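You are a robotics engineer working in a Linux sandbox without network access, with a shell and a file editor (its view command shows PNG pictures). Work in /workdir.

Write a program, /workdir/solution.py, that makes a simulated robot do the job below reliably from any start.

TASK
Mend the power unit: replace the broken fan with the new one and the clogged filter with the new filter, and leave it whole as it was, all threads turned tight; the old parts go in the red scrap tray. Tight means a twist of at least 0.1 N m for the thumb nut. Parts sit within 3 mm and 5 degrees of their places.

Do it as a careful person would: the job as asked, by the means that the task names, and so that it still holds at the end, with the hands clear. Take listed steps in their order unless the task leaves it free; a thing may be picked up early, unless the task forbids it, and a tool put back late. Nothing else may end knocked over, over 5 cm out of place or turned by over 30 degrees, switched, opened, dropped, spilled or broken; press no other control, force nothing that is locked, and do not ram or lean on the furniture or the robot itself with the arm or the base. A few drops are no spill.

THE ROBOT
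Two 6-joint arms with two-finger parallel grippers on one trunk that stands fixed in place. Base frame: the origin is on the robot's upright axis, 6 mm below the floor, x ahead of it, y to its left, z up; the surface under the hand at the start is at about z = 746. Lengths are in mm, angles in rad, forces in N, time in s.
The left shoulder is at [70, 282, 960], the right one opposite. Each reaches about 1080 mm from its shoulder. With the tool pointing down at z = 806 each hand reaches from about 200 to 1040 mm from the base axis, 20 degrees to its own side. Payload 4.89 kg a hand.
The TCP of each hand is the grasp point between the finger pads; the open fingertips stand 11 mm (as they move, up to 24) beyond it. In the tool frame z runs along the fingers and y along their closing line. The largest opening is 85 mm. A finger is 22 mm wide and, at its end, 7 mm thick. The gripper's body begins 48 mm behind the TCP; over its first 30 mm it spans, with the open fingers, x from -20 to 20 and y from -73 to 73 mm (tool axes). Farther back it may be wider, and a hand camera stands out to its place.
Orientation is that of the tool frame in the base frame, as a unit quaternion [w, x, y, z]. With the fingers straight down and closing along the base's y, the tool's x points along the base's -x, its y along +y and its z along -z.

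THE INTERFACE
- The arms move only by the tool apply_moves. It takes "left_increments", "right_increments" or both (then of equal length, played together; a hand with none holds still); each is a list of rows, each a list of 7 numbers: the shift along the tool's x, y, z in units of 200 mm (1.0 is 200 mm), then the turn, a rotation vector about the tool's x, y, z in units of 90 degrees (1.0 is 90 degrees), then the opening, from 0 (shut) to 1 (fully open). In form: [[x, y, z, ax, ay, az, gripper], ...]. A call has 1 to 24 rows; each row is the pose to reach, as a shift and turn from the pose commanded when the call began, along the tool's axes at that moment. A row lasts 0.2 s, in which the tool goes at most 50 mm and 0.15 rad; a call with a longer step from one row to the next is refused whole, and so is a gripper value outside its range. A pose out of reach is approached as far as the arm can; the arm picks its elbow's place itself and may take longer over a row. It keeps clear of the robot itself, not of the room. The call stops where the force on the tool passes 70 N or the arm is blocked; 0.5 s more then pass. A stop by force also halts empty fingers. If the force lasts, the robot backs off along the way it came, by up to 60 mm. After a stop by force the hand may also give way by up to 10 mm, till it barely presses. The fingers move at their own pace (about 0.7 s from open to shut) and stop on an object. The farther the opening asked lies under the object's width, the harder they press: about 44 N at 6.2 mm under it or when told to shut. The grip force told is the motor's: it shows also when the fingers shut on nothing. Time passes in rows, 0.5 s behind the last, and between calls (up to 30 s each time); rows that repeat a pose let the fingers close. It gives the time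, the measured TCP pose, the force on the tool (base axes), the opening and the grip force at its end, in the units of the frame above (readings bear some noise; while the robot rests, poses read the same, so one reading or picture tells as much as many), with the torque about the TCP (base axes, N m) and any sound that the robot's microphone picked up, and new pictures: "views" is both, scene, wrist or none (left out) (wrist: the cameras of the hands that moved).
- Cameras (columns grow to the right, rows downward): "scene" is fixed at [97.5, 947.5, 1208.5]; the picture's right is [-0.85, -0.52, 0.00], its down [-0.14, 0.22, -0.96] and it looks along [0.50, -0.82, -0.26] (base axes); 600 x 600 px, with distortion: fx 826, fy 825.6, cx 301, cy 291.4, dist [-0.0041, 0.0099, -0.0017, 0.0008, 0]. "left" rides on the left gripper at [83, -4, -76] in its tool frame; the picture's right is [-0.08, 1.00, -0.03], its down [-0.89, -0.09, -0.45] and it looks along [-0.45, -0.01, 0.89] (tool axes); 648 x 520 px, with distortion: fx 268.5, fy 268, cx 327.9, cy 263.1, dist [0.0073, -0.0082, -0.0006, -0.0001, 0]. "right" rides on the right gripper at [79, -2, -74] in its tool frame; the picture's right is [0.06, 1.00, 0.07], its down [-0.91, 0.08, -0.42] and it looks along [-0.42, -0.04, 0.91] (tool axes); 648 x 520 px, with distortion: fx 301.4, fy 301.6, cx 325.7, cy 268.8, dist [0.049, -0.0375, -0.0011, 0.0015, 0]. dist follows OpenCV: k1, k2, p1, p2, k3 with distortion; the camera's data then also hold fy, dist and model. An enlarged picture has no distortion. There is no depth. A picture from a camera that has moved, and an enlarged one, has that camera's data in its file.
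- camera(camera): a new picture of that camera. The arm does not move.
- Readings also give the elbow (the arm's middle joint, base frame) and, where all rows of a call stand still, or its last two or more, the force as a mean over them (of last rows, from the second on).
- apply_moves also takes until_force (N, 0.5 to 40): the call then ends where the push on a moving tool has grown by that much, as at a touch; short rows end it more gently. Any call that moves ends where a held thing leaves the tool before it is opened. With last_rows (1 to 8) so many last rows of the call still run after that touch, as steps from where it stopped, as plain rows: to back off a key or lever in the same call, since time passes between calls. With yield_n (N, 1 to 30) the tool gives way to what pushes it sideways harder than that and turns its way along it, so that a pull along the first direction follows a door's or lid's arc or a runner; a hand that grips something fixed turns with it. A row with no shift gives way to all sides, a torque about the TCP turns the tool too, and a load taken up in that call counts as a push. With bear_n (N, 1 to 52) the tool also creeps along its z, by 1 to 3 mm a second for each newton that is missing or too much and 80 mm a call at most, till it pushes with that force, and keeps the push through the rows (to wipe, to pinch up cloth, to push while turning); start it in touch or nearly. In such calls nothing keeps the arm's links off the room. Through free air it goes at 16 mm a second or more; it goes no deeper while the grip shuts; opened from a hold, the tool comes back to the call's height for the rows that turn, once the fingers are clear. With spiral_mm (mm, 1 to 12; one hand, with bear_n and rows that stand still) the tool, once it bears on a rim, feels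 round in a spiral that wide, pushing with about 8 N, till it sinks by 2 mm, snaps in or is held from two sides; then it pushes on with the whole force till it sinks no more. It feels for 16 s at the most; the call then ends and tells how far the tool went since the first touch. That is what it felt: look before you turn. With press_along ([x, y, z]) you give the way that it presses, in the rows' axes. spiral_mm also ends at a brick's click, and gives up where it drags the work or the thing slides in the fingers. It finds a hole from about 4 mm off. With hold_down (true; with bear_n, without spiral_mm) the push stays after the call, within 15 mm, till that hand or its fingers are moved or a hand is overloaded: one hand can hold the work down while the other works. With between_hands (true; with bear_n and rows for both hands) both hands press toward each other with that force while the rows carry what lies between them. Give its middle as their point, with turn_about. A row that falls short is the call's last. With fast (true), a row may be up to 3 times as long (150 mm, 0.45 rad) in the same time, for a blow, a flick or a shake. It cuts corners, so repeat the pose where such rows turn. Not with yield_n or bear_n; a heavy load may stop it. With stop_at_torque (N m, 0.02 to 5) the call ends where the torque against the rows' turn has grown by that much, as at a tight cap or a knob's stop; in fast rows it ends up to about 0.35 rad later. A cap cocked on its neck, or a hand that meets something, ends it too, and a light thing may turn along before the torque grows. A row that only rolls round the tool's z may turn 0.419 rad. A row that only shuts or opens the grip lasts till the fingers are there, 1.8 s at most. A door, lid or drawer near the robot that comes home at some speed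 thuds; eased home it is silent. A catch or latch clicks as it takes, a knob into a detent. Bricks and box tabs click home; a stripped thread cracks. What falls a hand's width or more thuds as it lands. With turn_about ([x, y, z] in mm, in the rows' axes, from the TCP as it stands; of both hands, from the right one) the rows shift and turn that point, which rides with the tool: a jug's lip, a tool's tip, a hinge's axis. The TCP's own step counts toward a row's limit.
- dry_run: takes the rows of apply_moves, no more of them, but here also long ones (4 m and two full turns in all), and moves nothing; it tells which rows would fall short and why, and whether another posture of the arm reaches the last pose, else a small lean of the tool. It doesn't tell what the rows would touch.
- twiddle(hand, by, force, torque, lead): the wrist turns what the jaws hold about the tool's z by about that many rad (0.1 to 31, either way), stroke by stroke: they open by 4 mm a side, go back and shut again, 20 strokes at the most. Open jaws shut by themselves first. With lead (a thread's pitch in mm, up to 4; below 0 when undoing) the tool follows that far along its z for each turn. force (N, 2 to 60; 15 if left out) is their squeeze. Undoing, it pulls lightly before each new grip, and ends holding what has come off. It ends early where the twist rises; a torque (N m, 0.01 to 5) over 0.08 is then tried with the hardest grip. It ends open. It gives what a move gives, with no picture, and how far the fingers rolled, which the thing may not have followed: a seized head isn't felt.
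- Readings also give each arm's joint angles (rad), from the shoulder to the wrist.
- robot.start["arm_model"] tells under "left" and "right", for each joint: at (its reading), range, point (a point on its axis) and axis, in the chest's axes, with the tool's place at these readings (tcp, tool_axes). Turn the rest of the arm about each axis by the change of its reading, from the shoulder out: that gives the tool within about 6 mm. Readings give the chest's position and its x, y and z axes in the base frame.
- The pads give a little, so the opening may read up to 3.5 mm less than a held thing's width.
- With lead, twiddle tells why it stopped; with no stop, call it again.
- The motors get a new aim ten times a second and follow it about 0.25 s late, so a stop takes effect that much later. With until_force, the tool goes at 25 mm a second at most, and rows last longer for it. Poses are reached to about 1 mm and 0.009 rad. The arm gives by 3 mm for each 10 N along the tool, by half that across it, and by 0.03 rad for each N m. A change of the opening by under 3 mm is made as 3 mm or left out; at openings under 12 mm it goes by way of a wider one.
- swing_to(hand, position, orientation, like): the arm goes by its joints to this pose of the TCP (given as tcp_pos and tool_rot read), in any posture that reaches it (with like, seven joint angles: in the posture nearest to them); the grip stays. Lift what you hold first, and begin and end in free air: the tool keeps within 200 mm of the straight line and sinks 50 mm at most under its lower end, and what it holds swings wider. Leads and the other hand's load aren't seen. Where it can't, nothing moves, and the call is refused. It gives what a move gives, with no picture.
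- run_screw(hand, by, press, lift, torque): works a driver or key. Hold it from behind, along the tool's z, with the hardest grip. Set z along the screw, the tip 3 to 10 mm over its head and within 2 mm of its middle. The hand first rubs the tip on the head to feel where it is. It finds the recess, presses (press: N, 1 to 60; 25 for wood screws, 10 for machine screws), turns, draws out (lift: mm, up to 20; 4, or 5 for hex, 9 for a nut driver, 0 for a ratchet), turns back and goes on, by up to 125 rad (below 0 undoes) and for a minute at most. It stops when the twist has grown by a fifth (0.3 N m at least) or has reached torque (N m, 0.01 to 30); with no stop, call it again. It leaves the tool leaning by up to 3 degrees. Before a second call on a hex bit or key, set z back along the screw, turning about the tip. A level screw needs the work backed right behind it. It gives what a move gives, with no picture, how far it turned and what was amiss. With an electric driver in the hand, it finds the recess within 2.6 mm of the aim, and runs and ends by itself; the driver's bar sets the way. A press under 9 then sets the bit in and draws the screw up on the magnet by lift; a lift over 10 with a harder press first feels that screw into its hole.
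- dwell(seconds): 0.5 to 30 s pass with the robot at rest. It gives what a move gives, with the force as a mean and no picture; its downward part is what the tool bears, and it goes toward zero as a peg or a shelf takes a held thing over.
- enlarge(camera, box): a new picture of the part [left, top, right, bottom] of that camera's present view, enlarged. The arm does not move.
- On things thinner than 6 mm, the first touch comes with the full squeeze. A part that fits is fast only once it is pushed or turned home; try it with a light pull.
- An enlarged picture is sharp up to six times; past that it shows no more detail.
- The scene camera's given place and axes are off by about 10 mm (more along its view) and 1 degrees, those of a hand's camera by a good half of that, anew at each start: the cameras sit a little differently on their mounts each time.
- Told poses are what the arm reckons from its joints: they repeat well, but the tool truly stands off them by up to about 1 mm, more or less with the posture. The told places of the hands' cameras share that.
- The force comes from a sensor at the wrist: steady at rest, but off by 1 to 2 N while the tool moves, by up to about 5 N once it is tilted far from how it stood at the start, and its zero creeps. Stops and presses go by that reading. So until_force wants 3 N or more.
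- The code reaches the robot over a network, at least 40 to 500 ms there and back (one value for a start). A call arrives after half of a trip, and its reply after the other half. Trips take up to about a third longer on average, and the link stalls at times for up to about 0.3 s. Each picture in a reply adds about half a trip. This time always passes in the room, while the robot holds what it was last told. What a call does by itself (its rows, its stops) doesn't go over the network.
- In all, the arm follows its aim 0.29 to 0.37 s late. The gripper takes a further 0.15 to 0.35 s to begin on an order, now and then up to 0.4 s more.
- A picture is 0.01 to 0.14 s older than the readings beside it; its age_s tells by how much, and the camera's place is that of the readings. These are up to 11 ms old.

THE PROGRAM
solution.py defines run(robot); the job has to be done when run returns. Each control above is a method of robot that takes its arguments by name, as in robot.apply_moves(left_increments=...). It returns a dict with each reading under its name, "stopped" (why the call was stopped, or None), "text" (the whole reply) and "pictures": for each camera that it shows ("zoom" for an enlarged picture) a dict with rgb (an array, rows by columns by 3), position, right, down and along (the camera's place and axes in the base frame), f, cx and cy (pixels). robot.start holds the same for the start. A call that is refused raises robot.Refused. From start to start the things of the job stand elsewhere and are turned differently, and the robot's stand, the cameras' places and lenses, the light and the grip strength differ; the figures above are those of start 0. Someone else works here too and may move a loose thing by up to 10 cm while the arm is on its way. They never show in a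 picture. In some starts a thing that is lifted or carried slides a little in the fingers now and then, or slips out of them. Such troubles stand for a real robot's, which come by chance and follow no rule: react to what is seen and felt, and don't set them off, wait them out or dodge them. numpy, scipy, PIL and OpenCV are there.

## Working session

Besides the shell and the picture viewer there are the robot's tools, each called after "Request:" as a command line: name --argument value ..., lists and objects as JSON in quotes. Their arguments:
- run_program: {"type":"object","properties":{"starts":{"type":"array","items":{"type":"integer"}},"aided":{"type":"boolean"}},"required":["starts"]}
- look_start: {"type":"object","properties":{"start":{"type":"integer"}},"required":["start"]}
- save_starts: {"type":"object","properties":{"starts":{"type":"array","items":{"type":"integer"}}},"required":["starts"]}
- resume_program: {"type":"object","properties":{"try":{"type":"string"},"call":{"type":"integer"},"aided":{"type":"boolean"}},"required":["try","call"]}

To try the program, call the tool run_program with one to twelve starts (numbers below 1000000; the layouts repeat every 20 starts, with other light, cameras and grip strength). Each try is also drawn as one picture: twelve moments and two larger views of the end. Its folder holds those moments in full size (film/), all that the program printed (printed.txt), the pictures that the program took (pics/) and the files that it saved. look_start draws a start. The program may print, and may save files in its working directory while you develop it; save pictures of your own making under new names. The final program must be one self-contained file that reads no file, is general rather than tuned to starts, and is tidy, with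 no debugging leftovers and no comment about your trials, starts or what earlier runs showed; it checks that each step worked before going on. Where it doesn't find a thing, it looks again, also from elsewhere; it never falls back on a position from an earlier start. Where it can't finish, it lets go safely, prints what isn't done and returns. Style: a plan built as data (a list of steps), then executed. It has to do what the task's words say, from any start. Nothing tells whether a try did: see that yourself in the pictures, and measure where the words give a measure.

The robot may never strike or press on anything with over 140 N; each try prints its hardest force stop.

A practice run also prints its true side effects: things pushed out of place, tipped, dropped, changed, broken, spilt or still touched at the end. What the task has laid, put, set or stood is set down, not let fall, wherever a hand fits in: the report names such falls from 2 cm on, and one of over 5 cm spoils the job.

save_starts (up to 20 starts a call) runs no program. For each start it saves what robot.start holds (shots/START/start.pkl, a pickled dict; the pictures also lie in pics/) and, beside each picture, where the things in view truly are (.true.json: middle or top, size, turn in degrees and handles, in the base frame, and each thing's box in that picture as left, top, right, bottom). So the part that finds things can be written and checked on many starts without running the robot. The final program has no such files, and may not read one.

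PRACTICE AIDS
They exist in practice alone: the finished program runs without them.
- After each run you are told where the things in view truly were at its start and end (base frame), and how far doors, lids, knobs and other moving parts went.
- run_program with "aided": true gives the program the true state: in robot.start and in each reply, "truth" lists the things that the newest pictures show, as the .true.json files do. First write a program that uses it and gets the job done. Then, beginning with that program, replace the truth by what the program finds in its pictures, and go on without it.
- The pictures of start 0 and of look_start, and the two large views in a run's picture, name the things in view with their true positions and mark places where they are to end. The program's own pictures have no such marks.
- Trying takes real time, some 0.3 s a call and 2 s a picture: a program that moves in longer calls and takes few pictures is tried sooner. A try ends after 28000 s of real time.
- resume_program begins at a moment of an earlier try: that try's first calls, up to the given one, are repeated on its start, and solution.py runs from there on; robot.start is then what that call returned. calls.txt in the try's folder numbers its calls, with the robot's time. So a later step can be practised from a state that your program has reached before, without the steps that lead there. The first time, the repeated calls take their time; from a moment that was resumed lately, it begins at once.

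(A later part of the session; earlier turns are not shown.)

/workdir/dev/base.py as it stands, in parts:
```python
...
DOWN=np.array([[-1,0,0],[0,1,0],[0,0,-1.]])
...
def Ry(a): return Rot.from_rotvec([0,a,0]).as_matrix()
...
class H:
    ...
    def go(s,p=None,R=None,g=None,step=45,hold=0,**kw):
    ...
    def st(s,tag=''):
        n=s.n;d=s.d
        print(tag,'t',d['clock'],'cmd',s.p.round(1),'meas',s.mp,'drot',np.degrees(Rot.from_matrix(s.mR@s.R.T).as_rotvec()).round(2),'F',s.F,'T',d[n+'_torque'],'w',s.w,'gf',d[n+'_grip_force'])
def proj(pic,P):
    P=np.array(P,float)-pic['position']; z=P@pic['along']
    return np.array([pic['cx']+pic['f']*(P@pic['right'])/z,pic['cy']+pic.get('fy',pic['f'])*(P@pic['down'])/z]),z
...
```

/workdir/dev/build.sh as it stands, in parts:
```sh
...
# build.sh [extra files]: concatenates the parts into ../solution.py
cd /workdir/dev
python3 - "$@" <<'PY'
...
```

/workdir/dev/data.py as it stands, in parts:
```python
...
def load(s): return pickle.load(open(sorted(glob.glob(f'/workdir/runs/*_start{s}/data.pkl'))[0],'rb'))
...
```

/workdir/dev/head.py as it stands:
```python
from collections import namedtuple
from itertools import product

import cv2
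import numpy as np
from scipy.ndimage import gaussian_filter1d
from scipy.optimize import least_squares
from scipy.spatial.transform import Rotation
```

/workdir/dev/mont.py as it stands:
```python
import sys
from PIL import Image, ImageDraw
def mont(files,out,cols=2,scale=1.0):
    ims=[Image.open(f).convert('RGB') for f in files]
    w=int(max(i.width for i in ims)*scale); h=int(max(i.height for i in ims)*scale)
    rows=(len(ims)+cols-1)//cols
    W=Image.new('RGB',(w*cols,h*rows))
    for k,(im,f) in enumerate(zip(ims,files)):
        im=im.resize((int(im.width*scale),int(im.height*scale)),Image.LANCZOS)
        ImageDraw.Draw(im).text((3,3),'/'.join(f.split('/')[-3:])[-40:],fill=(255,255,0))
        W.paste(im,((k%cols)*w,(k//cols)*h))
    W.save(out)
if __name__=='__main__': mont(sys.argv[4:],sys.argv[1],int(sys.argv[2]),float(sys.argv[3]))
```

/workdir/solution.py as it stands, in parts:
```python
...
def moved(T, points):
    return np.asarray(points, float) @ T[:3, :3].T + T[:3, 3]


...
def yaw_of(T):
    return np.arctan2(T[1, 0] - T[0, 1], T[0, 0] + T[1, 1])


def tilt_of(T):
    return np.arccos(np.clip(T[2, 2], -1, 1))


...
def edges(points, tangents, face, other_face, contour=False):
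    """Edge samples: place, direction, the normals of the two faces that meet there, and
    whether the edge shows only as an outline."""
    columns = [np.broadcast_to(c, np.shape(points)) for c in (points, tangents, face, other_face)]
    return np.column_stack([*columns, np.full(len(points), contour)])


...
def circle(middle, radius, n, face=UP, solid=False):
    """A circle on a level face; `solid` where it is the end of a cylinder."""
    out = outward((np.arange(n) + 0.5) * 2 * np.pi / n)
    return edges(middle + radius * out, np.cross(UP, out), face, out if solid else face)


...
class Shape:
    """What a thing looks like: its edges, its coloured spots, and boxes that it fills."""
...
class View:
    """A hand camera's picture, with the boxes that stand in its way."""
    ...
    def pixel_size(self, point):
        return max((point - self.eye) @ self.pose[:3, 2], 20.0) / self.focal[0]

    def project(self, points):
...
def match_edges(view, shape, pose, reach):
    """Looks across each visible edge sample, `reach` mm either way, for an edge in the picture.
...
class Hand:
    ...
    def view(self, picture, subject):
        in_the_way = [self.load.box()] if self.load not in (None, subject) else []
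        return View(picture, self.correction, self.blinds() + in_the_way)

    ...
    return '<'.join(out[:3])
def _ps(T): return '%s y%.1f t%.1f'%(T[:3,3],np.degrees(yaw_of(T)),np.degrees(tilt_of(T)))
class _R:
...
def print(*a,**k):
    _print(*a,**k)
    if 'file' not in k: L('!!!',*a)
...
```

View /tmp/m.png

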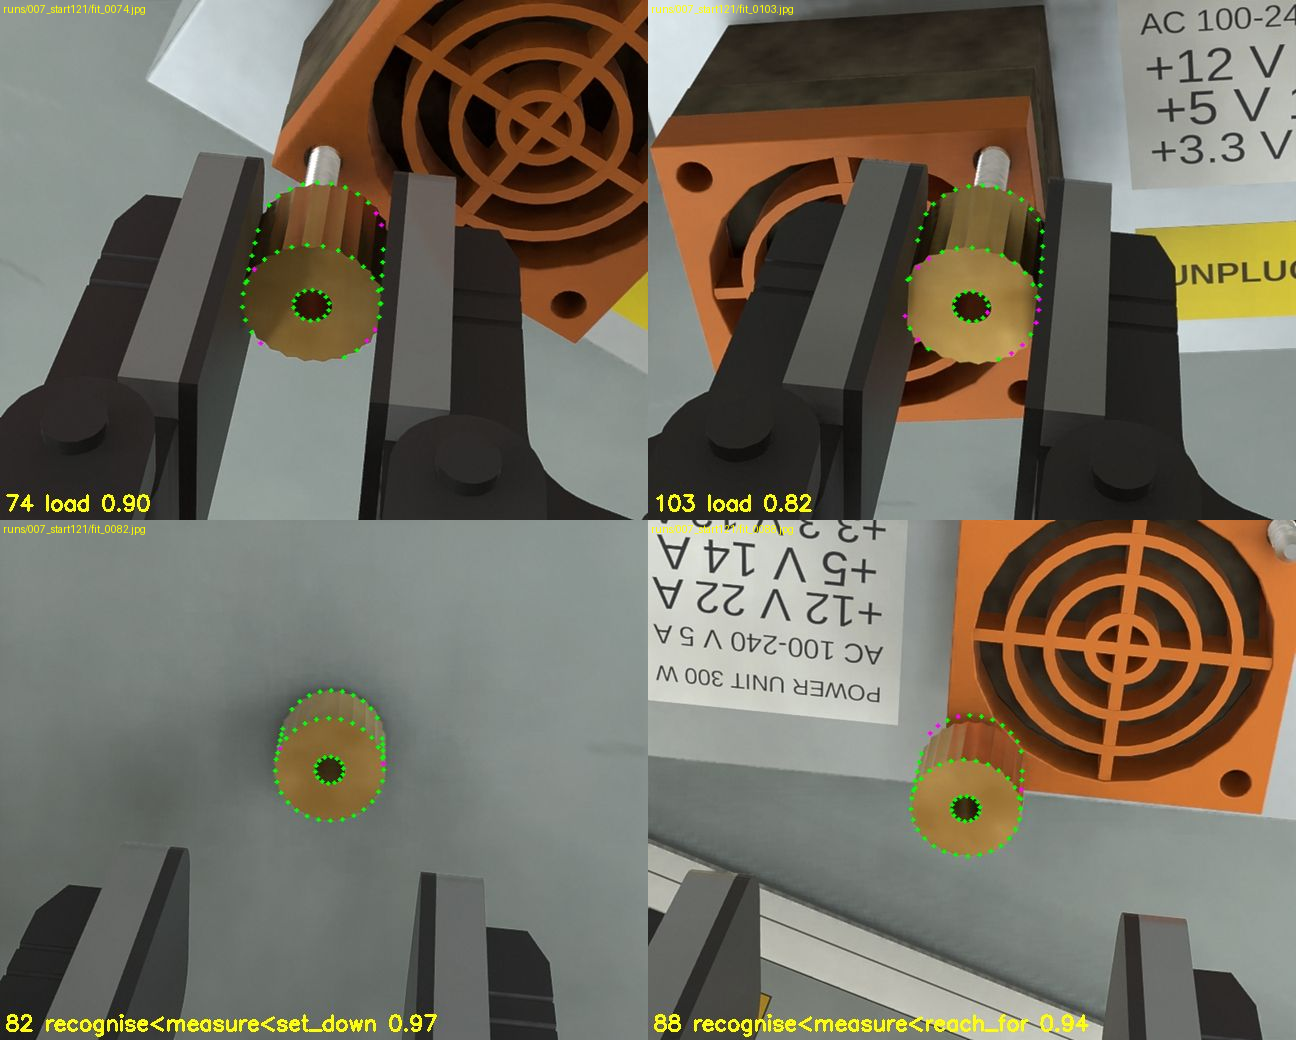

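```bash
cd /workdir; for s in 126 127; do echo == $s; grep "STEP\|!!!\|FIT\|SEEN\|LOAD\|TRAY" runs/007_start$s/log.txt | awk '/near thumb nut/{f=1} f' | cut -c1-170 | head -64; done; cat dev/base.py | head -50
```

```text
== 126
=== STEP take off the near thumb nut
   FIT #57 track_unit<visit_unit<reach_for [501.7  47.2 730.7] y-98.1 t0.0 share 1.00 like 0.58
   FIT #60 recognise<measure<reach_for [488.   68.1 817.9] y-101.3 t5.3 share 0.87 like 0.56
   SEEN near thumb nut [486.2  68.1 825.7] [486.2  68.1 818.8] y-100.7 t0.0 [([486.0, 68.0, 826.0], -98.0, 0), ([517.0, 26.0, 827.0], 62.0, 0)]
   FIT #76 measure_load<lay_aside [482.8  64.8 827.3] y130.5 t4.8 share 0.92 like 0.55
   LOAD #76 near thumb nut in tool [-4.46, 0.74, 31.36] axis [ 5.4 -1.3] share 0.92 mid [483.2  65.3 834.2] [([485.0, 68.0, 837.0], -50.0, 2), ([517.0, 26.0, 827.0], 62.0
   FIT #84 recognise<measure<set_down [360.   23.2 729.9] y-92.9 t4.3 share 0.98 like 0.67
   SEEN near thumb nut [358.7  23.5 737.7] [358.7  23.5 730.7] y-93.2 t0.0 [([358.0, 24.0, 738.0], 89.0, 0), ([517.0, 26.0, 827.0], 62.0, 0)]
=== STEP take off the far thumb nut
   FIT #87 track_unit<visit_unit<reach_for [501.8  46.9 730.7] y-98.0 t0.0 share 1.00 like 0.57
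   FIT #90 recognise<measure<reach_for [518.5  26.5 818.9] y-99.2 t3.3 share 0.94 like 0.63
   SEEN far thumb nut [517.9  26.2 825.7] [517.9  26.2 818.8] y-99.2 t0.0 [([358.0, 24.0, 738.0], 89.0, 0), ([517.0, 26.0, 827.0], 62.0, 0)]
   FIT #105 measure_load<lay_aside [514.6  21.8 828.8] y127.0 t6.9 share 0.85 like 0.49
   LOAD #105 far thumb nut in tool [-4.77, 0.74, 30.06] axis [ 6.8 -0.6] share 0.85 mid [515.2  22.4 835.7] [([358.0, 24.0, 738.0], 89.0, 0), ([518.0, 25.0, 839.0], -76.0
   FIT #113 recognise<measure<set_down [375.5  95.9 729.7] y-90.8 t3.6 share 0.93 like 0.67
   SEEN far thumb nut [374.3  95.9 737.7] [374.3  95.9 730.7] y-90.7 t0.0 [([358.0, 24.0, 738.0], 89.0, 0), ([374.0, 96.0, 738.0], 67.0, 0)]
=== STEP take off the fan guard
   FIT #116 track_unit<visit_unit<reach_for [502.2  47.2 730.7] y-98.0 t0.0 share 1.00 like 0.57
   FIT #119 recognise<measure<reach_for [502.2  47.4 811.6] y-98.0 t0.3 share 0.98 like 0.46
   SEEN fan guard [502.3  47.4 815.1] [502.3  47.4 811.4] y-98.0 t0.0 [([502.0, 48.0, 815.0], -98.0, 0)]
   LOAD #132 fan guard in tool [-0.3, 0.16, 24.11] axis [-0.2 -0.2] share 0.92 mid [502.5  47.9 835. ] [([502.0, 48.0, 835.0], -98.0, 0)]
   FIT #140 recognise<measure<set_down [377.  -50.  730.6] y-89.9 t0.3 share 1.00 like 0.53
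   SEEN fan guard [376.9 -50.  734.4] [376.9 -50.  730.7] y-89.9 t0.0 [([377.0, -50.0, 735.0], -90.0, 0)]
=== STEP put the clogged filter in the scrap tray
   FIT #143 track_unit<visit_unit<reach_for [501.9  47.2 730.7] y-98.0 t0.0 share 1.00 like 0.57
   FIT #146 recognise<measure<reach_for [502.1  47.5 804.4] y-98.0 t0.1 share 0.97 like 0.36
   SEEN clogged filter [502.3  47.5 807.7] [502.3  47.5 803.9] y-98.0 t0.0 [([502.0, 48.0, 808.0], -98.0, 0)]
   FIT #159 measure_load<scrap [502.4  46.8 832.5] y-98.6 t2.2 share 0.87 like 0.25
   LOAD #159 clogged filter in tool [0.05, -0.47, 23.23] axis [1.7 1.5] share 0.87 mid [502.3  47.  836.2] [([502.0, 47.0, 836.0], -98.0, 0)]
   FIT #168 recognise<measure<set_down [519.6 190.3 734.8] y-3.9 t0.0 share 1.00 like 0.54
   SEEN clogged filter [519.6 190.3 738.4] [519.6 190.3 734.7] y-3.9 t0.0 [([520.0, 190.0, 739.0], -4.0, 0)]
=== STEP put the broken fan in the scrap tray
   FIT #172 track_unit<visit_unit<reach_for [501.   46.9 730.7] y-98.0 t0.0 share 0.98 like 0.55
   FIT #175 recognise<measure<reach_for [501.3  47.  785.4] y-98.0 t0.2 share 0.97 like 0.49
   SEEN broken fan [501.3  47.  794.7] [501.3  47.  785.4] y-98.0 t0.0 [([502.0, 47.0, 795.0], -98.0, 0)]
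   LOAD #188 broken fan in tool [-0.15, -0.49, 27.1] axis [ 0.1 -0. ] share 0.89 mid [501.   47.  841.1] [([501.0, 48.0, 842.0], -98.0, 0)]
   FIT #197 recognise<measure<set_down [531.  254.8 731.5] y8.3 t0.8 share 0.47 like 0.07
   NOT SEEN broken fan [([526.0, 257.0, 744.0], -5.0, 0)]
!!! put the broken fan in the scrap tray: the broken fan isn't where it was
   FIT #203 find_unit<recover [501.2  46.2 729.7] y-98.1 t0.3 share 1.00 like 0.55
   FIT #205 track_unit<visit_unit<recover [501.2  46.9 730.7] y-98.0 t0.0 share 0.98 like 0.58
   TRAY [523.1 223.6 730.7] y85.1 t0.0 [156.1 118.1]
=== STEP put the broken fan in the scrap tray
   FIT #212 recognise<find<reach_for [525.7 256.  734. ] y84.8 t0.2 share 1.00 like 0.34
   SEEN broken fan [525.5 256.1 744. ] [525.5 256.1 734.7] y84.8 t0.0 [([526.0, 257.0, 744.0], -5.0, 0)]
   FIT #215 recognise<measure<reach_for [525.8 257.5 734.1] y84.9 t3.4 share 0.58 like 0.17
   NOT SEEN broken fan [([526.0, 257.0, 744.0], -5.0, 0)]
!!! put the broken fan in the scrap tray: the broken fan isn't where it was
   FIT #221 find_unit<recover [501.6  46.2 729.8] y-98.0 t0.3 share 1.00 like 0.55
   FIT #223 track_unit<visit_unit<recover [500.9  46.9 730.7] y-98.0 t0.0 share 0.96 like 0.59
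   TRAY [522.9 223.4 730.7] y85.0 t0.0 [156.1 118.1]
=== STEP put the broken fan in the scrap tray
   FIT #230 recognise<find<reach_for [525.8 256.3 734.2] y84.8 t0.1 share 1.00 like 0.33
   SEEN broken fan [525.7 256.3 744. ] [525.7 256.3 734.7] y84.8 t0.0 [([526.0, 257.0, 744.0], -5.0, 0)]
   FIT #233 recognise<measure<reach_for [525.8 257.3 734.6] y93.6 t0.6 share 0.54 like 0.16
   NOT SEEN broken fan [([526.0, 257.0, 744.0], -5.0, 0)]
!!! put the broken fan in the scrap tray: the broken fan isn't where it was
   FIT #239 find_unit<recover [501.4  46.4 730. ] y-98.0 t0.3 share 1.00 like 0.55
   FIT #241 track_unit<visit_unit<recover [500.8  46.7 730.7] y-98.0 t0.0 share 0.97 like 0.57
   TRAY [523.1 223.7 730.7] y85.2 t0.0 [156.1 118.1]
=== STEP put the broken fan in the scrap tray
   FIT #248 recognise<find<reach_for [525.6 256.3 734. ] y84.8 t0.2 share 1.00 like 0.35
   SEEN broken fan [525.4 256.3 744. ] [525.4 256.3 734.7] y84.8 t0.0 [([526.0, 257.0, 744.0], -5.0, 0)]
   FIT #251 recognise<measure<reach_for [525.8 257.6 734.3] y93.7 t0.8 share 0.55 like 0.13
== 127
=== STEP take off the near thumb nut
   FIT #54 track_unit<visit_unit<reach_for [575.3 219.1 737.3] y-62.8 t0.0 share 0.98 like 0.52
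   FIT #57 recognise<measure<reach_for [547.8 227.2 829.5] y-63.4 t2.1 share 0.86 like 0.53
   SEEN near thumb nut [549.9 227.2 834. ] [549.9 227.2 826.9] y-63.8 t0.0 [([550.0, 228.0, 834.0], -63.0, 0), ([600.0, 212.0, 835.0], 179.0, 0)]
   FIT #72 measure_load<lay_aside [543.6 230.2 835. ] y87.3 t5.3 share 0.89 like 0.66
   LOAD #72 near thumb nut in tool [-6.72, 0.4, 32.42] axis [ 6.1 -1.4] share 0.89 mid [544.2 230.  842. ] [([549.0, 228.0, 847.0], 80.0, 1), ([600.0, 212.0, 835.0], 180.
   FIT #80 recognise<measure<set_down [444.2 223.  735.6] y-59.6 t3.8 share 1.00 like 0.65
   SEEN near thumb nut [442.4 223.1 744.4] [442.4 223.1 737.3] y-57.1 t0.0 [([442.0, 224.0, 745.0], -67.0, 0), ([600.0, 212.0, 835.0], 180.0, 0)]
=== STEP take off the far thumb nut
   FIT #83 track_unit<visit_unit<reach_for [574.7 219.2 737.3] y-62.4 t0.0 share 0.99 like 0.51
   FIT #86 recognise<measure<reach_for [602.8 211.3 825.9] y-62.0 t4.3 share 0.86 like 0.66
   SEEN far thumb nut [601.1 211.  834. ] [601.1 211.  826.9] y-62.9 t0.0 [([442.0, 224.0, 745.0], -67.0, 0), ([600.0, 212.0, 835.0], 180.0, 0)]
   LOAD #100 far thumb nut in tool [-1.02, 0.2, 26.65] axis [ 0.3 -0.2] share 0.89 mid [598.9 211.5 847.7] [([442.0, 224.0, 745.0], -67.0, 0), ([600.0, 212.0, 848.0], 141
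   FIT #108 recognise<measure<set_down [375.8 192.1 735.8] y-65.9 t5.3 share 0.89 like 0.68
   SEEN far thumb nut [373.6 191.9 744.4] [373.6 191.9 737.3] y-65.4 t0.0 [([442.0, 224.0, 745.0], -67.0, 0), ([373.0, 192.0, 745.0], 3.0, 0)]
=== STEP take off the fan guard
   FIT #111 track_unit<visit_unit<reach_for [574.5 219.4 737.3] y-62.3 t0.0 share 0.99 like 0.52
   FIT #114 recognise<measure<reach_for [575.2 219.5 818.9] y-62.3 t0.2 share 0.98 like 0.46
   SEEN fan guard [575.  219.4 823.1] [575.  219.4 819.3] y-62.4 t0.0 [([575.0, 220.0, 823.0], -62.0, 0)]
   LOAD #127 fan guard in tool [0.43, 0.07, 23.86] axis [-0.1  0.3] share 0.91 mid [574.8 219.9 843.7] [([574.0, 220.0, 844.0], -63.0, 0)]
   FIT #135 recognise<measure<set_down [455.8 297.4 736.8] y-89.8 t0.2 share 1.00 like 0.52
   SEEN fan guard [455.5 297.4 741. ] [455.5 297.4 737.3] y-89.8 t0.0 [([455.0, 298.0, 741.0], -90.0, 0)]
=== STEP put the clogged filter in the scrap tray
   FIT #138 track_unit<visit_unit<reach_for [574.7 219.4 737.3] y-62.3 t0.0 share 0.99 like 0.52
   FIT #141 recognise<measure<reach_for [574.9 219.7 811.8] y-62.4 t0.1 share 0.93 like 0.39
   SEEN clogged filter [574.9 219.6 815.6] [574.9 219.6 811.8] y-62.4 t0.0 [([575.0, 220.0, 816.0], -62.0, 0)]
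   LOAD #154 clogged filter in tool [-0.47, 0.21, 23.64] axis [ 0.1 -0.3] share 0.87 mid [575.4 219.6 844. ] [([575.0, 220.0, 844.0], -62.0, 0)]
!!! put the clogged filter in the scrap tray: the scrap tray isn't where it was
   FIT #164 recognise<measure<set_down [371.4 261.4 737.2] y-90.2 t0.1 share 1.00 like 0.56
   SEEN clogged filter [371.4 261.4 741.1] [371.4 261.4 737.3] y-90.2 t0.0 [([371.0, 262.0, 741.0], -90.0, 0)]
   FIT #168 find_unit<recover [398.4 310.9 735.5] y-90.2 t0.1 share 0.43 like 0.04
   FIT #169 find_unit<recover [592.8 162.6 736.2] y118.1 t0.6 share 0.41 like 0.12
   FIT #170 find_unit<recover [574.9 219.  736.6] y-62.3 t0.3 share 0.97 like 0.47
   FIT #172 track_unit<visit_unit<recover [574.5 219.4 737.3] y-62.3 t0.0 share 0.98 like 0.51
   TRAY [578.1 391.3 737.3] y104.5 t0.0 [147.7 129. ]
=== STEP put the clogged filter in the scrap tray
   FIT #179 recognise<measure<reach_for [371.3 261.5 737.2] y-90.2 t0.1 share 1.00 like 0.56
   SEEN clogged filter [371.3 261.5 741.1] [371.3 261.5 737.3] y-90.2 t0.0 [([371.0, 262.0, 741.0], -90.0, 0)]
   LOAD #192 clogged filter in tool [-0.32, -0.09, 23.5] axis [-0.1 -0.2] share 0.87 mid [371.3 261.9 752.4] [([371.0, 262.0, 753.0], -90.0, 0)]
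!!! put the clogged filter in the scrap tray: the scrap tray isn't where it was
   FIT #202 recognise<measure<set_down [534.7  89.7 737.3] y-89.8 t0.0 share 1.00 like 0.55
   SEEN clogged filter [534.8  89.7 741.1] [534.8  89.7 737.3] y-89.8 t0.0 [([535.0, 90.0, 741.0], -90.0, 0)]
   FIT #206 find_unit<recover [467.5 118.9 735.8] y0.2 t0.1 share 0.38 like 0.05
   FIT #207 find_unit<recover [593.3 159.7 737.6] y117.8 t0.5 share 0.46 like 0.11
   FIT #208 find_unit<recover [574.7 219.  736.7] y-62.3 t0.3 share 0.96 like 0.47
   FIT #210 track_unit<visit_unit<recover [574.8 219.  737.3] y-62.3 t0.0 share 0.99 like 0.52
   TRAY [578.3 391.1 737.3] y104.5 t0.0 [147.7 129. ]
=== STEP put the clogged filter in the scrap tray
   FIT #217 recognise<measure<reach_for [534.9  89.6 737. ] y-89.8 t0.0 share 1.00 like 0.57
   SEEN clogged filter [534.8  89.6 741.1] [534.8  89.6 737.3] y-89.8 t0.0 [([535.0, 90.0, 741.0], -90.0, 0)]
   LOAD #230 clogged filter in tool [-0.38, 0.05, 23.68] axis [0.1 0. ] share 0.85 mid [535.2  90.1 753.3] [([535.0, 91.0, 754.0], -90.0, 0)]
!!! put the clogged filter in the scrap tray: the scrap tray isn't where it was
   FIT #240 recognise<measure<set_down [375.  259.  737.2] y-90.1 t0.1 share 1.00 like 0.57
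   SEEN clogged filter [375.  259.  741.1] [375.  259.  737.3] y-90.1 t0.0 [([375.0, 259.0, 741.0], -90.0, 0)]
   FIT #244 find_unit<recover [330.4 265.8 732.1] y0.1 t0.3 share 0.38 like 0.04
   FIT #245 find_unit<recover [656.9 212.2 728.5] y-151.7 t0.0 share 0.45 like 0.09
   FIT #246 find_unit<recover [574.5 219.2 736.4] y-62.3 t0.3 share 0.97 like 0.46
   FIT #248 track_unit<visit_unit<recover [574.6 219.2 737.3] y-62.4 t0.0 share 0.98 like 0.52
   TRAY [578.4 391.3 737.3] y104.5 t0.0 [147.7 129. ]
=== STEP put the clogged filter in the scrap tray
   FIT #255 recognise<measure<reach_for [375.2 259.1 736.9] y-90.1 t0.0 share 1.00 like 0.57
   SEEN clogged filter [375.1 259.1 741.1] [375.1 259.1 737.3] y-90.1 t0.0 [([375.0, 259.0, 741.0], -90.0, 0)]
   LOAD #268 clogged filter in tool [0.03, 0.05, 23.87] axis [-0.1  0.1] share 0.89 mid [375.2 258.7 752.3] [([375.0, 259.0, 753.0], -90.0, 0)]
   FIT #277 recognise<measure<set_down [586.5 360.3 741.2] y-165.4 t0.1 share 1.00 like 0.02
import numpy as np, pickle, cv2
from scipy.spatial.transform import Rotation as Rot
DOWN=np.array([[-1,0,0],[0,1,0],[0,0,-1.]])
def Rz(a): return Rot.from_rotvec([0,0,a]).as_matrix()
def Ry(a): return Rot.from_rotvec([0,a,0]).as_matrix()
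def Rx(a): return Rot.from_rotvec([a,0,0]).as_matrix()
def qm(q): return Rot.from_quat([q[1],q[2],q[3],q[0]]).as_matrix()
class H:
    def __init__(s,robot,name):
        s.r=robot; s.n=name; s.upd(robot.start); s.p=s.mp.copy(); s.R=s.mR.copy(); s.g=min(1,s.w/85)
    def upd(s,d):
        n=s.n; s.d=d
        s.mp=np.array(d[n+'_tcp_pos']); s.mR=qm(d[n+'_tool_rot']); s.w=d[n+'_grip_width']; s.F=np.array(d[n+'_contact_force'])
    def go(s,p=None,R=None,g=None,step=45,hold=0,**kw):
        p=s.p if p is None else np.array(p,float); R=s.R if R is None else R; g=s.g if g is None else g/85
        while True:
            dp=s.R.T@(p-s.p); rv=Rot.from_matrix(s.R.T@R).as_rotvec()
            n=max(1,int(np.ceil(max(np.linalg.norm(dp)/step,np.linalg.norm(rv)/0.14))))
            m=min(n,24-hold)
            rows=[list(dp*k/n/200)+list(rv*k/n/(np.pi/2))+[g] for k in range(1,m+1)]
            rows+= [rows[-1]]*hold
            d=s.r.apply_moves(**{s.n+'_increments':[[float(x) for x in r] for r in rows]},**kw)
            s.upd(d); s.g=g
            s.p=s.p+s.R@dp*m/n; s.R=s.R@Rot.from_rotvec(rv*m/n).as_matrix()
            if d['stopped']:
                print('STOP',d['stopped']); s.p=s.mp.copy(); s.R=s.mR.copy(); return d
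            if m==n: return d
    def st(s,tag=''):
        n=s.n;d=s.d
        print(tag,'t',d['clock'],'cmd',s.p.round(1),'meas',s.mp,'drot',np.degrees(Rot.from_matrix(s.mR@s.R.T).as_rotvec()).round(2),'F',s.F,'T',d[n+'_torque'],'w',s.w,'gf',d[n+'_grip_force'])
def proj(pic,P):
    P=np.array(P,float)-pic['position']; z=P@pic['along']
    return np.array([pic['cx']+pic['f']*(P@pic['right'])/z,pic['cy']+pic.get('fy',pic['f'])*(P@pic['down'])/z]),z
def zoom(robot,cam,pic,P,half):
    uv,z=proj(pic,P); h=half*pic['f']/z
    Hh,W=pic['rgb'].shape[:2]
    b=[int(max(0,uv[0]-h)),int(max(0,uv[1]-h)),int(min(W,uv[0]+h)),int(min(Hh,uv[1]+h))]
    d=robot.enlarge(camera=cam,box=b)
    return d
def find(tr,name): return [t for t in tr if t['name']==name and 'centre' in t]
```

```bash
cd /workdir; ls runs/007_start127/pics | grep png | tr '\n' ' ' | cut -c1-1500; grep -n "camera" runs/007_start127/calls.txt | head -12;  python3 dev/mont.py /tmp/m.png 2 1 runs/007_start126/fit_0197.jpg runs/007_start126/fit_0215.jpg runs/007_start127/fit_0277.jpg runs/007_start126/fit_0159.jpg
```

```text
000_left.png 000_right.png 000_scene.png 004_left.png 005_zoom.png 007_left.png 018_zoom.png 021_zoom.png 023_zoom.png 026_zoom.png 028_zoom.png 031_zoom.png 043_zoom.png 046_zoom.png 048_zoom.png 051_zoom.png 053_zoom.png 056_zoom.png 060_left.png 063_left.png 064_zoom.png 066_left.png 067_zoom.png 070_zoom.png 073_zoom.png 093_zoom.png 102_zoom.png 105_zoom.png 108_zoom.png 125_zoom.png 133_zoom.png 136_zoom.png 140_zoom.png 153_zoom.png 162_zoom.png 165_zoom.png 168_zoom.png 182_zoom.png 185_left.png 192_zoom.png 195_left.png 196_zoom.png 197_zoom.png 198_zoom.png 200_zoom.png 203_left.png 205_left.png 208_zoom.png 221_zoom.png 225_left.png 232_zoom.png 235_left.png 236_zoom.png 237_zoom.png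 238_zoom.png 240_zoom.png 242_left.png 244_left.png 248_zoom.png 261_zoom.png 264_left.png 272_zoom.png 275_left.png 276_zoom.png 277_zoom.png 278_zoom.png 280_zoom.png 282_left.png 284_left.png 287_zoom.png 301_zoom.png 304_left.png 310_zoom.png 
3:3 6.5 s camera
6:6 11.0 s camera
46:46 91.9 s camera
48:48 95.5 s camera
51:51 98.5 s camera
157:157 580.5 s camera
167:167 599.2 s camera
174:174 606.3 s camera
176:176 609.2 s camera
195:195 638.2 s camera
205:205 656.8 s camera
212:212 663.9 s camera
```

View /tmp/m.png

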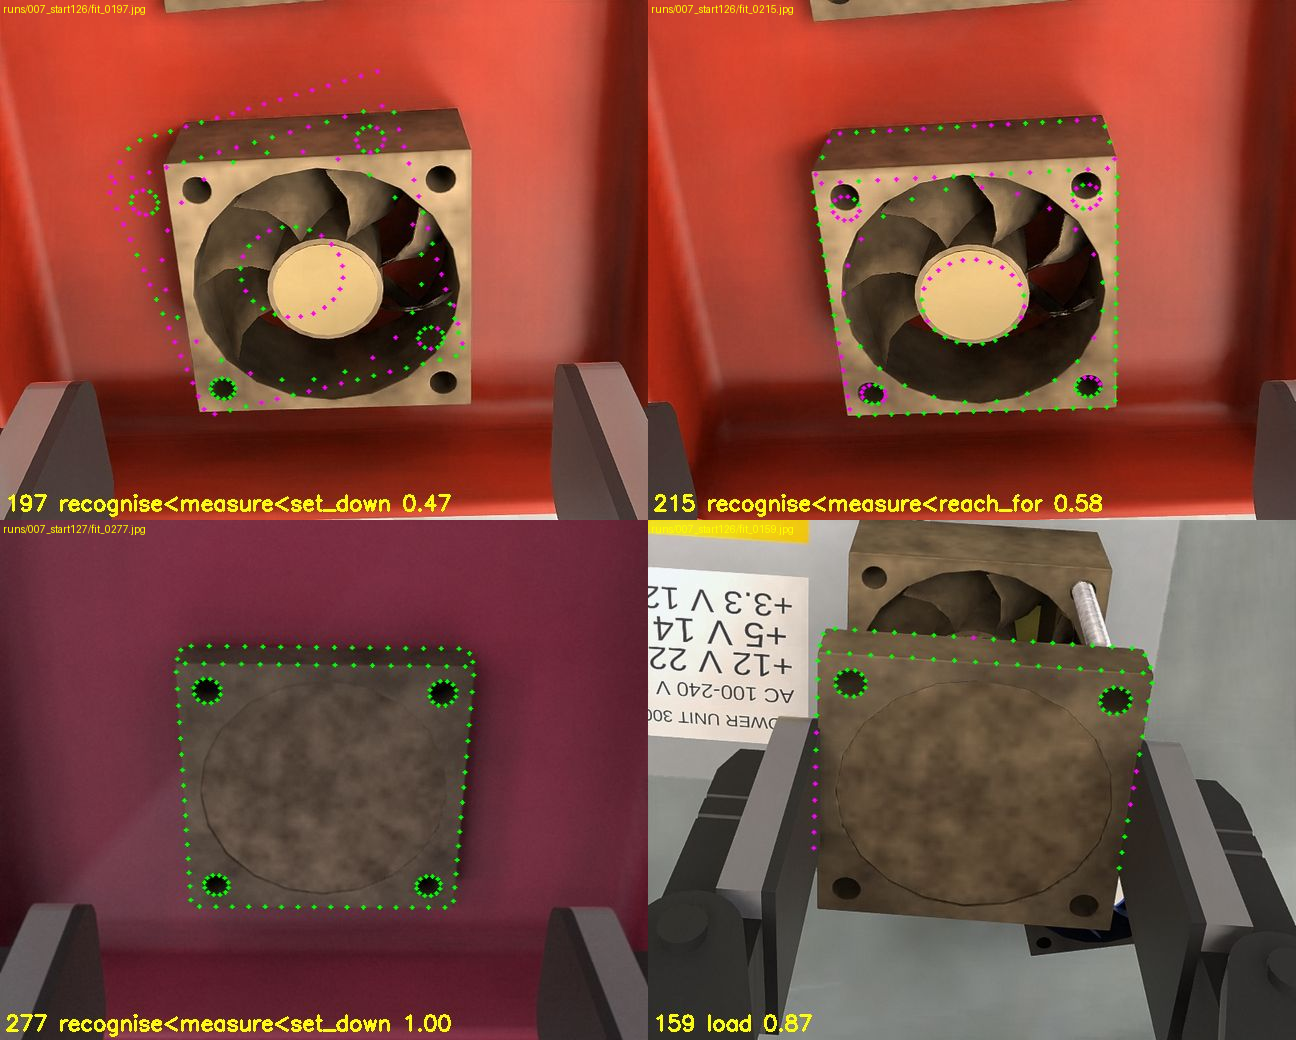

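```bash
cd /workdir; cat dev/lib.py dev/data.py
cat > dev/fits.py <<'E'
import pickle, sys
sys.path.insert(0,'/workdir/dev')
from lib import *
def fits(run):
    out=[]
    for f in pickle.load(open(run+'/fits.pkl','rb')):
        v=View.__new__(View); v.__dict__.update(f['view']); v.rgb=cv2.imdecode(v.rgb,1).astype(np.float32)
        s=Shape.__new__(Shape); s.__dict__.update(f['shape'])
        f['view'],f['shape']=v,s; out.append(f)
    return out
def overlay(view,shape,pose,txt=''):
    im=view.rgb.astype(np.uint8).copy(); m=match_edges(view,shape,pose,.4)
    for uv,ok,o in zip(view.project(moved(pose,shape.edges[m.index,:3])),m.found,m.offsets):
        cv2.circle(im,(int(uv[0]*4),int(uv[1]*4)),7,(0,255,0) if ok and abs(o)<max(.25,view.pixel_size(pose[:3,3])) else (255,0,255),-1,cv2.LINE_AA,2)
    cv2.putText(im,txt,(5,510),0,.7,(255,255,0),2); return im
np.set_printoptions(precision=2,suppress=True,linewidth=200)
def ps(T): return '%s y%.1f t%.1f'%(T[:3,3],np.degrees(yaw_of(T)),np.degrees(tilt_of(T)))
E
grep -h CAL runs/007*/log.txt; python3 - <<'E'
import json,glob
for s in (1,6,7,2,3,4,5,8,9):
    f=glob.glob(f'/workdir/shots/{s}/pics/*true.json')
    seen={}
    for g in f:
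        d=json.load(open(g))
        for t in (d if isinstance(d,list) else d.get('things',d)):
            if 'size' in t: seen[t['name']]=t['size']
    print(s,{k:v for k,v in seen.items() if 'nut' in k or 'guard' in k or 'new fan' in k or 'unit' in k})
E
cat > dev/x_land.py <<'E'
def run(robot):
    h=H(robot,'left')
    h.go([600,150,900],DOWN,hold=1); h.st('start')
    for ax in (1,0,2):
        for sg in (1,-1):
            out=[]
            for k in range(7):
                p=h.p.copy(); p[ax]+=0.3*sg; h.go(p,hold=1)
                out.append('%s'%(h.mp-h.p).round(1))
            print(ax,sg,' '.join(out))
    for k in range(4):
        h.go(hold=1); h.st('hold')
    for step in (0.5,3,10):
        for sg in (1,-1,1,-1):
            h.go(h.p+[0,0,sg*10],step=step,hold=1); print(step,sg,(h.mp-h.p).round(1),np.degrees(Rot.from_matrix(h.mR@h.R.T).as_rotvec()).round(2))
E
cat dev/base.py dev/x_land.py > solution.py
```

```text
import glob,os
_d=os.path.dirname(os.path.abspath(__file__))
for _f in [_d+'/head.py']+sorted(glob.glob(_d+'/p[0-9]*.py')):
    exec(compile(open(_f).read(),_f,'exec'),globals())
import pickle,glob,numpy as np,cv2
from PIL import Image
def load(s): return pickle.load(open(sorted(glob.glob(f'/workdir/runs/*_start{s}/data.pkl'))[0],'rb'))
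def sheet(ims,out,cols,scale=1.0):
    ims=[np.ascontiguousarray(i if i.ndim==3 else np.dstack([i]*3)).astype(np.uint8) for i in ims]
    ims=[cv2.resize(i,None,fx=scale,fy=scale,interpolation=cv2.INTER_AREA) for i in ims]
    h=max(i.shape[0] for i in ims); w=max(i.shape[1] for i in ims); rows=(len(ims)+cols-1)//cols
    W=np.zeros((h*rows,w*cols,3),np.uint8)
    for k,i in enumerate(ims): W[k//cols*h:k//cols*h+i.shape[0],k%cols*w:k%cols*w+i.shape[1]]=i
    Image.fromarray(W).save(out)
   CAL [ 3.9  0.2 -2.2] [-0.2  0.1 -0.3] [601.   16.7 731.4] y-84.4 t0.0 k 1.1770 err 0.122
   CAL [  3.3   1.1 -13. ] [-0.   0.1 -0.4] [600.8  16.1 730.9] y-84.5 t0.0 k 1.1743 err 0.126
   CAL [4.9 0.3 7.9] [-0.1 -0.2 -0.1] [500.6  46.9 730.7] y-98.1 t0.0 k 1.1579 err 0.165
   CAL [-1.2  0.9 -8.5] [-0.3 -0.1 -0.2] [501.7  47.1 730.7] y-98.0 t0.0 k 1.1594 err 0.146
   CAL [-5.8  1.4  3.3] [ 0.2 -0.2  0.1] [575.2 219.1 737.3] y-62.8 t0.0 k 1.1783 err 0.144
   CAL [-0.1  0.1  8.6] [-0.1  0.2 -0.1] [575.  219.8 737.7] y-62.7 t0.0 k 1.1799 err 0.141
1 {'new fan': [47.0, 47.0, 19.0], 'fan guard': [47.0, 47.0, 8.0], 'thumb nut': [15.0, 15.0, 14.0], 'vented power unit': [124.0, 89.0, 98.0]}
6 {'new fan': [46.0, 46.0, 19.0], 'fan guard': [46.0, 46.0, 7.0], 'thumb nut': [15.0, 15.0, 14.0], 'vented power unit': [122.0, 87.0, 96.0]}
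7 {'new fan': [47.0, 47.0, 19.0], 'fan guard': [47.0, 47.0, 8.0], 'thumb nut': [15.0, 15.0, 14.0], 'vented power unit': [124.0, 89.0, 98.0]}
2 {'new fan': [47.0, 47.0, 19.0], 'fan guard': [47.0, 47.0, 8.0], 'thumb nut': [15.0, 15.0, 14.0], 'vented power unit': [125.0, 89.0, 98.0]}
3 {'new fan': [48.0, 48.0, 19.0], 'fan guard': [48.0, 48.0, 8.0], 'thumb nut': [15.0, 15.0, 14.0]}
4 {'new fan': [49.0, 49.0, 20.0], 'fan guard': [49.0, 49.0, 8.0], 'thumb nut': [16.0, 16.0, 15.0], 'vented power unit': [130.0, 92.0, 102.0]}
5 {'new fan': [51.0, 51.0, 20.0], 'fan guard': [51.0, 51.0, 8.0], 'thumb nut': [16.0, 16.0, 15.0], 'vented power unit': [135.0, 96.0, 106.0]}
8 {'new fan': [46.0, 46.0, 19.0], 'fan guard': [46.0, 46.0, 7.0], 'thumb nut': [15.0, 15.0, 14.0], 'vented power unit': [122.0, 87.0, 96.0]}
9 {'new fan': [47.0, 47.0, 19.0], 'fan guard': [47.0, 47.0, 7.0], 'thumb nut': [15.0, 15.0, 14.0], 'vented power unit': [123.0, 88.0, 97.0]}
```

Request:
run_program --starts '[121]' --aided true

```text
start 121: the program ran to its end; ended at 86 s after 59 calls; force stops 0; side effects: none; picture: runs/008_start121/film.png
truly, at the start (base frame, mm): new fan middle [680.0, -201.0, 741.0], turned 22.0 degrees; new filter middle [574.0, -182.0, 735.0], turned -107.0 degrees; fan guard middle [601.0, 16.0, 817.0], turned -85.0 degrees; thumb nut middle [580.0, 33.0, 828.0], turned -85.0 degrees; thumb nut middle [621.0, -1.0, 829.0], turned -136.0 degrees; broken fan middle [601.0, 16.0, 796.0], turned -85.0 degrees; clogged filter middle [601.0, 16.0, 809.0], turned -85.0 degrees; red scrap tray top [598.0, 180.0, 735.0], turned 46.0 degrees; red scrap tray middle [598.0, 180.0, 744.0], turned -134.0 degrees; vented power unit middle [602.0, -6.0, 780.0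], turned -85.0 degrees; filter rest middle [546.0, -228.0, 737.0], turned -93.0 degrees; leaflet middle [834.0, 71.0, 856.0], turned -105.0 degrees; blue plug middle [749.0, 351.0, 736.0], turned -78.0 degrees; blue data lead middle [701.0, 428.0, 734.0]
truly, at the end (base frame, mm): new fan middle [680.0, -201.0, 741.0], turned 22.0 degrees; new filter middle [574.0, -182.0, 735.0], turned -107.0 degrees; fan guard middle [601.0, 16.0, 817.0], turned -85.0 degrees; thumb nut middle [580.0, 33.0, 828.0], turned -85.0 degrees; thumb nut middle [621.0, -1.0, 829.0], turned -136.0 degrees; broken fan middle [601.0, 16.0, 796.0], turned -85.0 degrees; clogged filter middle [601.0, 16.0, 809.0], turned -85.0 degrees; red scrap tray top [598.0, 180.0, 735.0], turned 46.0 degrees; red scrap tray middle [598.0, 180.0, 744.0], turned -134.0 degrees; vented power unit middle [602.0, -6.0, 780.0], turned -85.0 degrees; leaflet middle [834.0, 71.0, 856.0], turned -105.0 degrees; blue plug middle [749.0, 351.0, 736.0], turned -78.0 degrees; blue data lead middle [701.0, 428.0, 734.0]; filter rest middle [546.0, -228.0, 737.0], turned -93.0 degrees; blue plug middle [822.0, 478.0, 736.0], turned -86.0 degrees
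start t 1.7 cmd [600. 150. 900.] meas [599.7 149.3 899.5] drot [0. 0. 0.] F [0.2 0.2 0.1] T [-0.03, 0.04, 0.0] w 85.3 gf 0.1
1 1 [-0.2 -0.9 -0.4] [-0.6 -0.  -0.3] [-0.6 -0.3 -0.3] [-0.6 -0.6 -0.3] [-0.6 -0.9 -0.3] [-0.6 -0.3 -0.3] [-0.6 -0.6 -0.3]
1 -1 [-0.6 -0.4 -0.3] [-0.6 -0.1 -0.3] [-0.5 -0.9 -0.2] [-0.5 -0.6 -0.2] [-0.5 -0.3 -0.2] [-0.4 -1.1 -0.4] [-0.3 -0.7 -0.4]
0 1 [-0.6 -0.7 -0.4] [-0.9 -0.7 -0.4] [-0.1 -0.3 -0.2] [-0.4 -0.3 -0.2] [-0.7 -0.3 -0.2] [-0.3 -0.3 -0.3] [-0.6 -0.3 -0.3]
0 -1 [-0.3 -0.3 -0.3] [ 0.  -0.3 -0.3] [-0.7 -0.4 -0.1] [-0.4 -0.4 -0.1] [-0.1 -0.4 -0.1] [-0.6 -0.6 -0.3] [-0.4 -0.6 -0.3]
2 1 [-0.4 -0.6 -0.6] [-0.3 -0.6  0. ] [-0.3 -0.6 -0.3] [-0.3 -0.6 -0.6] [-0.3 -0.6  0.2] [-0.3 -0.6 -0.2] [-0.3 -0.6 -0.5]
2 -1 [-0.3 -0.6 -0.2] [-0.3 -0.6  0.1] [-0.3 -0.6  0.4] [-0.3 -0.7 -0.2] [-0.3 -0.7  0.1] [-0.3 -0.7  0.4] [-0.5 -0.6 -0.7]
hold t 50.9 cmd [600. 150. 900.] meas [599.5 149.4 899.3] drot [ 0.   -0.11  0.  ] F [ 0.   0.  -0.3] T [-0.01, 0.0, 0.0] w 85.3 gf 0.0
hold t 52.1 cmd [600. 150. 900.] meas [599.5 149.4 899.3] drot [ 0.   -0.11  0.  ] F [-0.2  0.  -0.3] T [0.0, -0.03, 0.0] w 85.3 gf 0.1
hold t 53.2 cmd [600. 150. 900.] meas [599.5 149.4 899.3] drot [ 0.   -0.11  0.  ] F [-0.2  0.  -0.4] T [0.0, -0.02, 0.0] w 85.3 gf 0.1
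hold t 54.4 cmd [600. 150. 900.] meas [599.5 149.4 899.3] drot [ 0.   -0.11  0.  ] F [ 0.   0.  -0.4] T [-0.01, 0.0, 0.0] w 85.3 gf 0.2
0.5 1 [-0.3 -0.7 -0.5] [ 0.   -0.11  0.  ]
0.5 -1 [-0.4 -0.4 -0.3] [ 0.   -0.11  0.  ]
0.5 1 [-0.5 -0.6 -0.2] [ 0.   -0.11  0.  ]
0.5 -1 [-0.5 -0.5  0.5] [ 0.   -0.11  0.  ]
3 1 [-0.7 -0.3 -0.1] [ 0.   -0.11  0.  ]
3 -1 [-0.8 -0.4  0.2] [ 0.   -0.11  0.  ]
3 1 [-0.7 -0.5 -0.5] [ 0.   -0.11  0.  ]
3 -1 [-0.8 -0.3 -0.3] [ 0.   -0.11  0.  ]
10 1 [-0.7 -0.2  0.1] [ 0.   -0.11  0.  ]
10 -1 [-1.  -0.3 -0.4] [ 0.   -0.11  0.  ]
10 1 [-1.  -0.1  0.2] [ 0.   -0.11  0.  ]
10 -1 [-0.7 -0.3  0.5] [ 0.   -0.11  0.  ]
```

```bash
cd /workdir; cat > dev/x_land.py <<'E'
def run(robot):
    h=H(robot,'left')
    h.go([620,20,880],DOWN,hold=1); h.st('start')
    ref=None
    def shot():
        nonlocal ref
        p=robot.enlarge(camera='left',box=[270,120,378,207])['pictures']['zoom']
        g=cv2.cvtColor(p['rgb'],cv2.COLOR_RGB2GRAY).astype(np.float32)
        P=[601,16,820.]
        uv,z=proj(p,P)
        if ref is None: ref=g,uv; print(p['position'],p['right'],uv,z,h.d['left_joint angles'])
        s,_=cv2.phaseCorrelate(ref[0].copy(),g,cv2.createHanningWindow(g.shape[::-1],cv2.CV_32F))
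        print('cmd',h.p.round(1),'meas',h.mp,np.degrees(Rot.from_matrix(h.mR@DOWN.T).as_rotvec()).round(2),'pic',(np.array(s)*z/p['f']).round(2),'told',((uv-ref[1])*z/p['f']).round(2),h.d['left_joint angles'])
    shot()
    for ax in (1,0):
        for k in range(7):
            p=h.p.copy(); p[ax]+=0.3; h.go(p,hold=1); shot()
    for k in range(6):
        h.go(R=Ry(0.003)@h.R,hold=1); shot()
E
cat dev/base.py dev/x_land.py > solution.py
```

```text
(no output)
```

Request:
run_program --starts '[121]' --aided true

```text
start 121: the program ran to its end; ended at 30 s after 42 calls; force stops 0; side effects: none; picture: runs/009_start121/film.png
truly, at the start (base frame, mm): new fan middle [680.0, -201.0, 741.0], turned 22.0 degrees; new filter middle [574.0, -182.0, 735.0], turned -107.0 degrees; fan guard middle [601.0, 16.0, 817.0], turned -85.0 degrees; thumb nut middle [580.0, 33.0, 828.0], turned -85.0 degrees; thumb nut middle [621.0, -1.0, 829.0], turned -136.0 degrees; broken fan middle [601.0, 16.0, 796.0], turned -85.0 degrees; clogged filter middle [601.0, 16.0, 809.0], turned -85.0 degrees; red scrap tray top [598.0, 180.0, 735.0], turned 46.0 degrees; red scrap tray middle [598.0, 180.0, 744.0], turned -134.0 degrees; vented power unit middle [602.0, -6.0, 780.0], turned -85.0 degrees; filter rest middle [546.0, -228.0, 737.0], turned -93.0 degrees; leaflet middle [834.0, 71.0, 856.0], turned -105.0 degrees; blue plug middle [749.0, 351.0, 736.0], turned -78.0 degrees; blue data lead middle [701.0, 428.0, 734.0]
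truly, at the end (base frame, mm): new fan middle [680.0, -201.0, 741.0], turned 22.0 degrees; new filter middle [574.0, -182.0, 735.0], turned -107.0 degrees; fan guard middle [601.0, 16.0, 817.0], turned -85.0 degrees; thumb nut middle [580.0, 33.0, 828.0], turned -85.0 degrees; thumb nut middle [621.0, -1.0, 829.0], turned -136.0 degrees; broken fan middle [601.0, 16.0, 796.0], turned -85.0 degrees; clogged filter middle [601.0, 16.0, 809.0], turned -85.0 degrees; red scrap tray top [598.0, 180.0, 735.0], turned 46.0 degrees; vented power unit middle [602.0, -6.0, 780.0], turned -85.0 degrees; red scrap tray middle [598.0, 180.0, 744.0], turned -134.0 degrees; leaflet middle [834.0, 71.0, 856.0], turned -105.0 degrees; filter rest middle [546.0, -228.0, 737.0], turned -93.0 degrees; blue plug middle [749.0, 351.0, 736.0], turned -78.0 degrees; blue data lead middle [701.0, 428.0, 734.0]
0.581, 0.0, 1.506, 2.089, 1.571, 0.424]
cmd [620.   21.5 880. ] meas [620.1  20.6 879.6] [ 0.   -0.11  0.  ] pic [-1.02 -0.69] told [-1.35 -0.74] [0.424, 0.581, 0.0, 1.506, 2.089, 1.571, 0.424]
cmd [620.   21.8 880. ] meas [620.1  20.6 879.6] [ 0.   -0.11  0.  ] pic [-1.02 -0.69] told [-1.35 -0.74] [0.424, 0.581, 0.0, 1.506, 2.089, 1.571, 0.424]
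cmd [620.   22.1 880. ] meas [620.   21.7 879.6] [ 0.   -0.11  0.  ] pic [-1.78 -0.53] told [-2.13 -0.56] [0.422, 0.579, 0.0, 1.508, 2.089, 1.571, 0.422]
cmd [620.3  22.1 880. ] meas [620.   21.7 879.6] [ 0.   -0.11  0.  ] pic [-1.77 -0.52] told [-2.13 -0.55] [0.422, 0.579, 0.0, 1.508, 2.089, 1.571, 0.422]
cmd [620.6  22.1 880. ] meas [620.   21.7 879.6] [ 0.   -0.11  0.  ] pic [-1.78 -0.52] told [-2.13 -0.55] [0.422, 0.579, 0.0, 1.508, 2.089, 1.571, 0.422]
cmd [620.9  22.1 880. ] meas [621.   21.8 879.7] [ 0.   -0.11  0.  ] pic [-1.95 -1.37] told [-2.49 -1.61] [0.421, 0.581, 0.0, 1.506, 2.089, 1.571, 0.422]
cmd [621.2  22.1 880. ] meas [621.   21.8 879.7] [ 0.   -0.11  0.  ] pic [-1.93 -1.37] told [-2.48 -1.61] [0.421, 0.581, 0.0, 1.506, 2.089, 1.571, 0.422]
cmd [621.5  22.1 880. ] meas [621.   21.8 879.7] [ 0.   -0.11  0.  ] pic [-1.94 -1.37] told [-2.48 -1.61] [0.421, 0.581, 0.0, 1.506, 2.089, 1.571, 0.422]
cmd [621.8  22.1 880. ] meas [621.   21.8 879.7] [ 0.   -0.11  0.  ] pic [-1.93 -1.37] told [-2.48 -1.61] [0.421, 0.581, 0.0, 1.506, 2.089, 1.571, 0.422]
cmd [622.1  22.1 880. ] meas [621.8  22.2 879.8] [ 0.   -0.11  0.  ] pic [-2.11 -2.2 ] told [-2.77 -2.21] [0.421, 0.583, 0.0, 1.503, 2.087, 1.571, 0.421]
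cmd [622.1  22.1 880. ] meas [621.8  22.1 879.8] [ 0.   -0.11  0.  ] pic [-2.1 -2.2] told [-2.75 -2.25] [0.421, 0.583, 0.0, 1.503, 2.087, 1.571, 0.421]
cmd [622.1  22.1 880. ] meas [621.9  22.2 879.8] [-0.11  0.46  0.  ] pic [-1.87 -1.21] told [-2.69 -2.05] [0.419, 0.585, 0.0, 1.497, 2.077, 1.566, 0.419]
cmd [622.1  22.1 880. ] meas [621.9  22.2 879.9] [-0.11  0.46  0.  ] pic [-1.87 -1.2 ] told [-2.67 -1.96] [0.419, 0.585, 0.0, 1.497, 2.077, 1.566, 0.419]
cmd [622.1  22.1 880. ] meas [621.9  22.2 879.9] [-0.11  0.46  0.  ] pic [-1.87 -1.21] told [-2.67 -1.96] [0.419, 0.585, 0.0, 1.497, 2.077, 1.566, 0.419]
cmd [622.1  22.1 880. ] meas [622.   22.2 879.9] [-0.23  0.92  0.  ] pic [-1.67 -0.41] told [-2.33 -1.59] [0.417, 0.588, 0.0, 1.491, 2.066, 1.56, 0.417]
cmd [622.1  22.1 880. ] meas [622.   22.2 879.9] [-0.23  0.92  0.  ] pic [-1.67 -0.41] told [-2.33 -1.61] [0.417, 0.588, 0.0, 1.491, 2.066, 1.56, 0.417]
```

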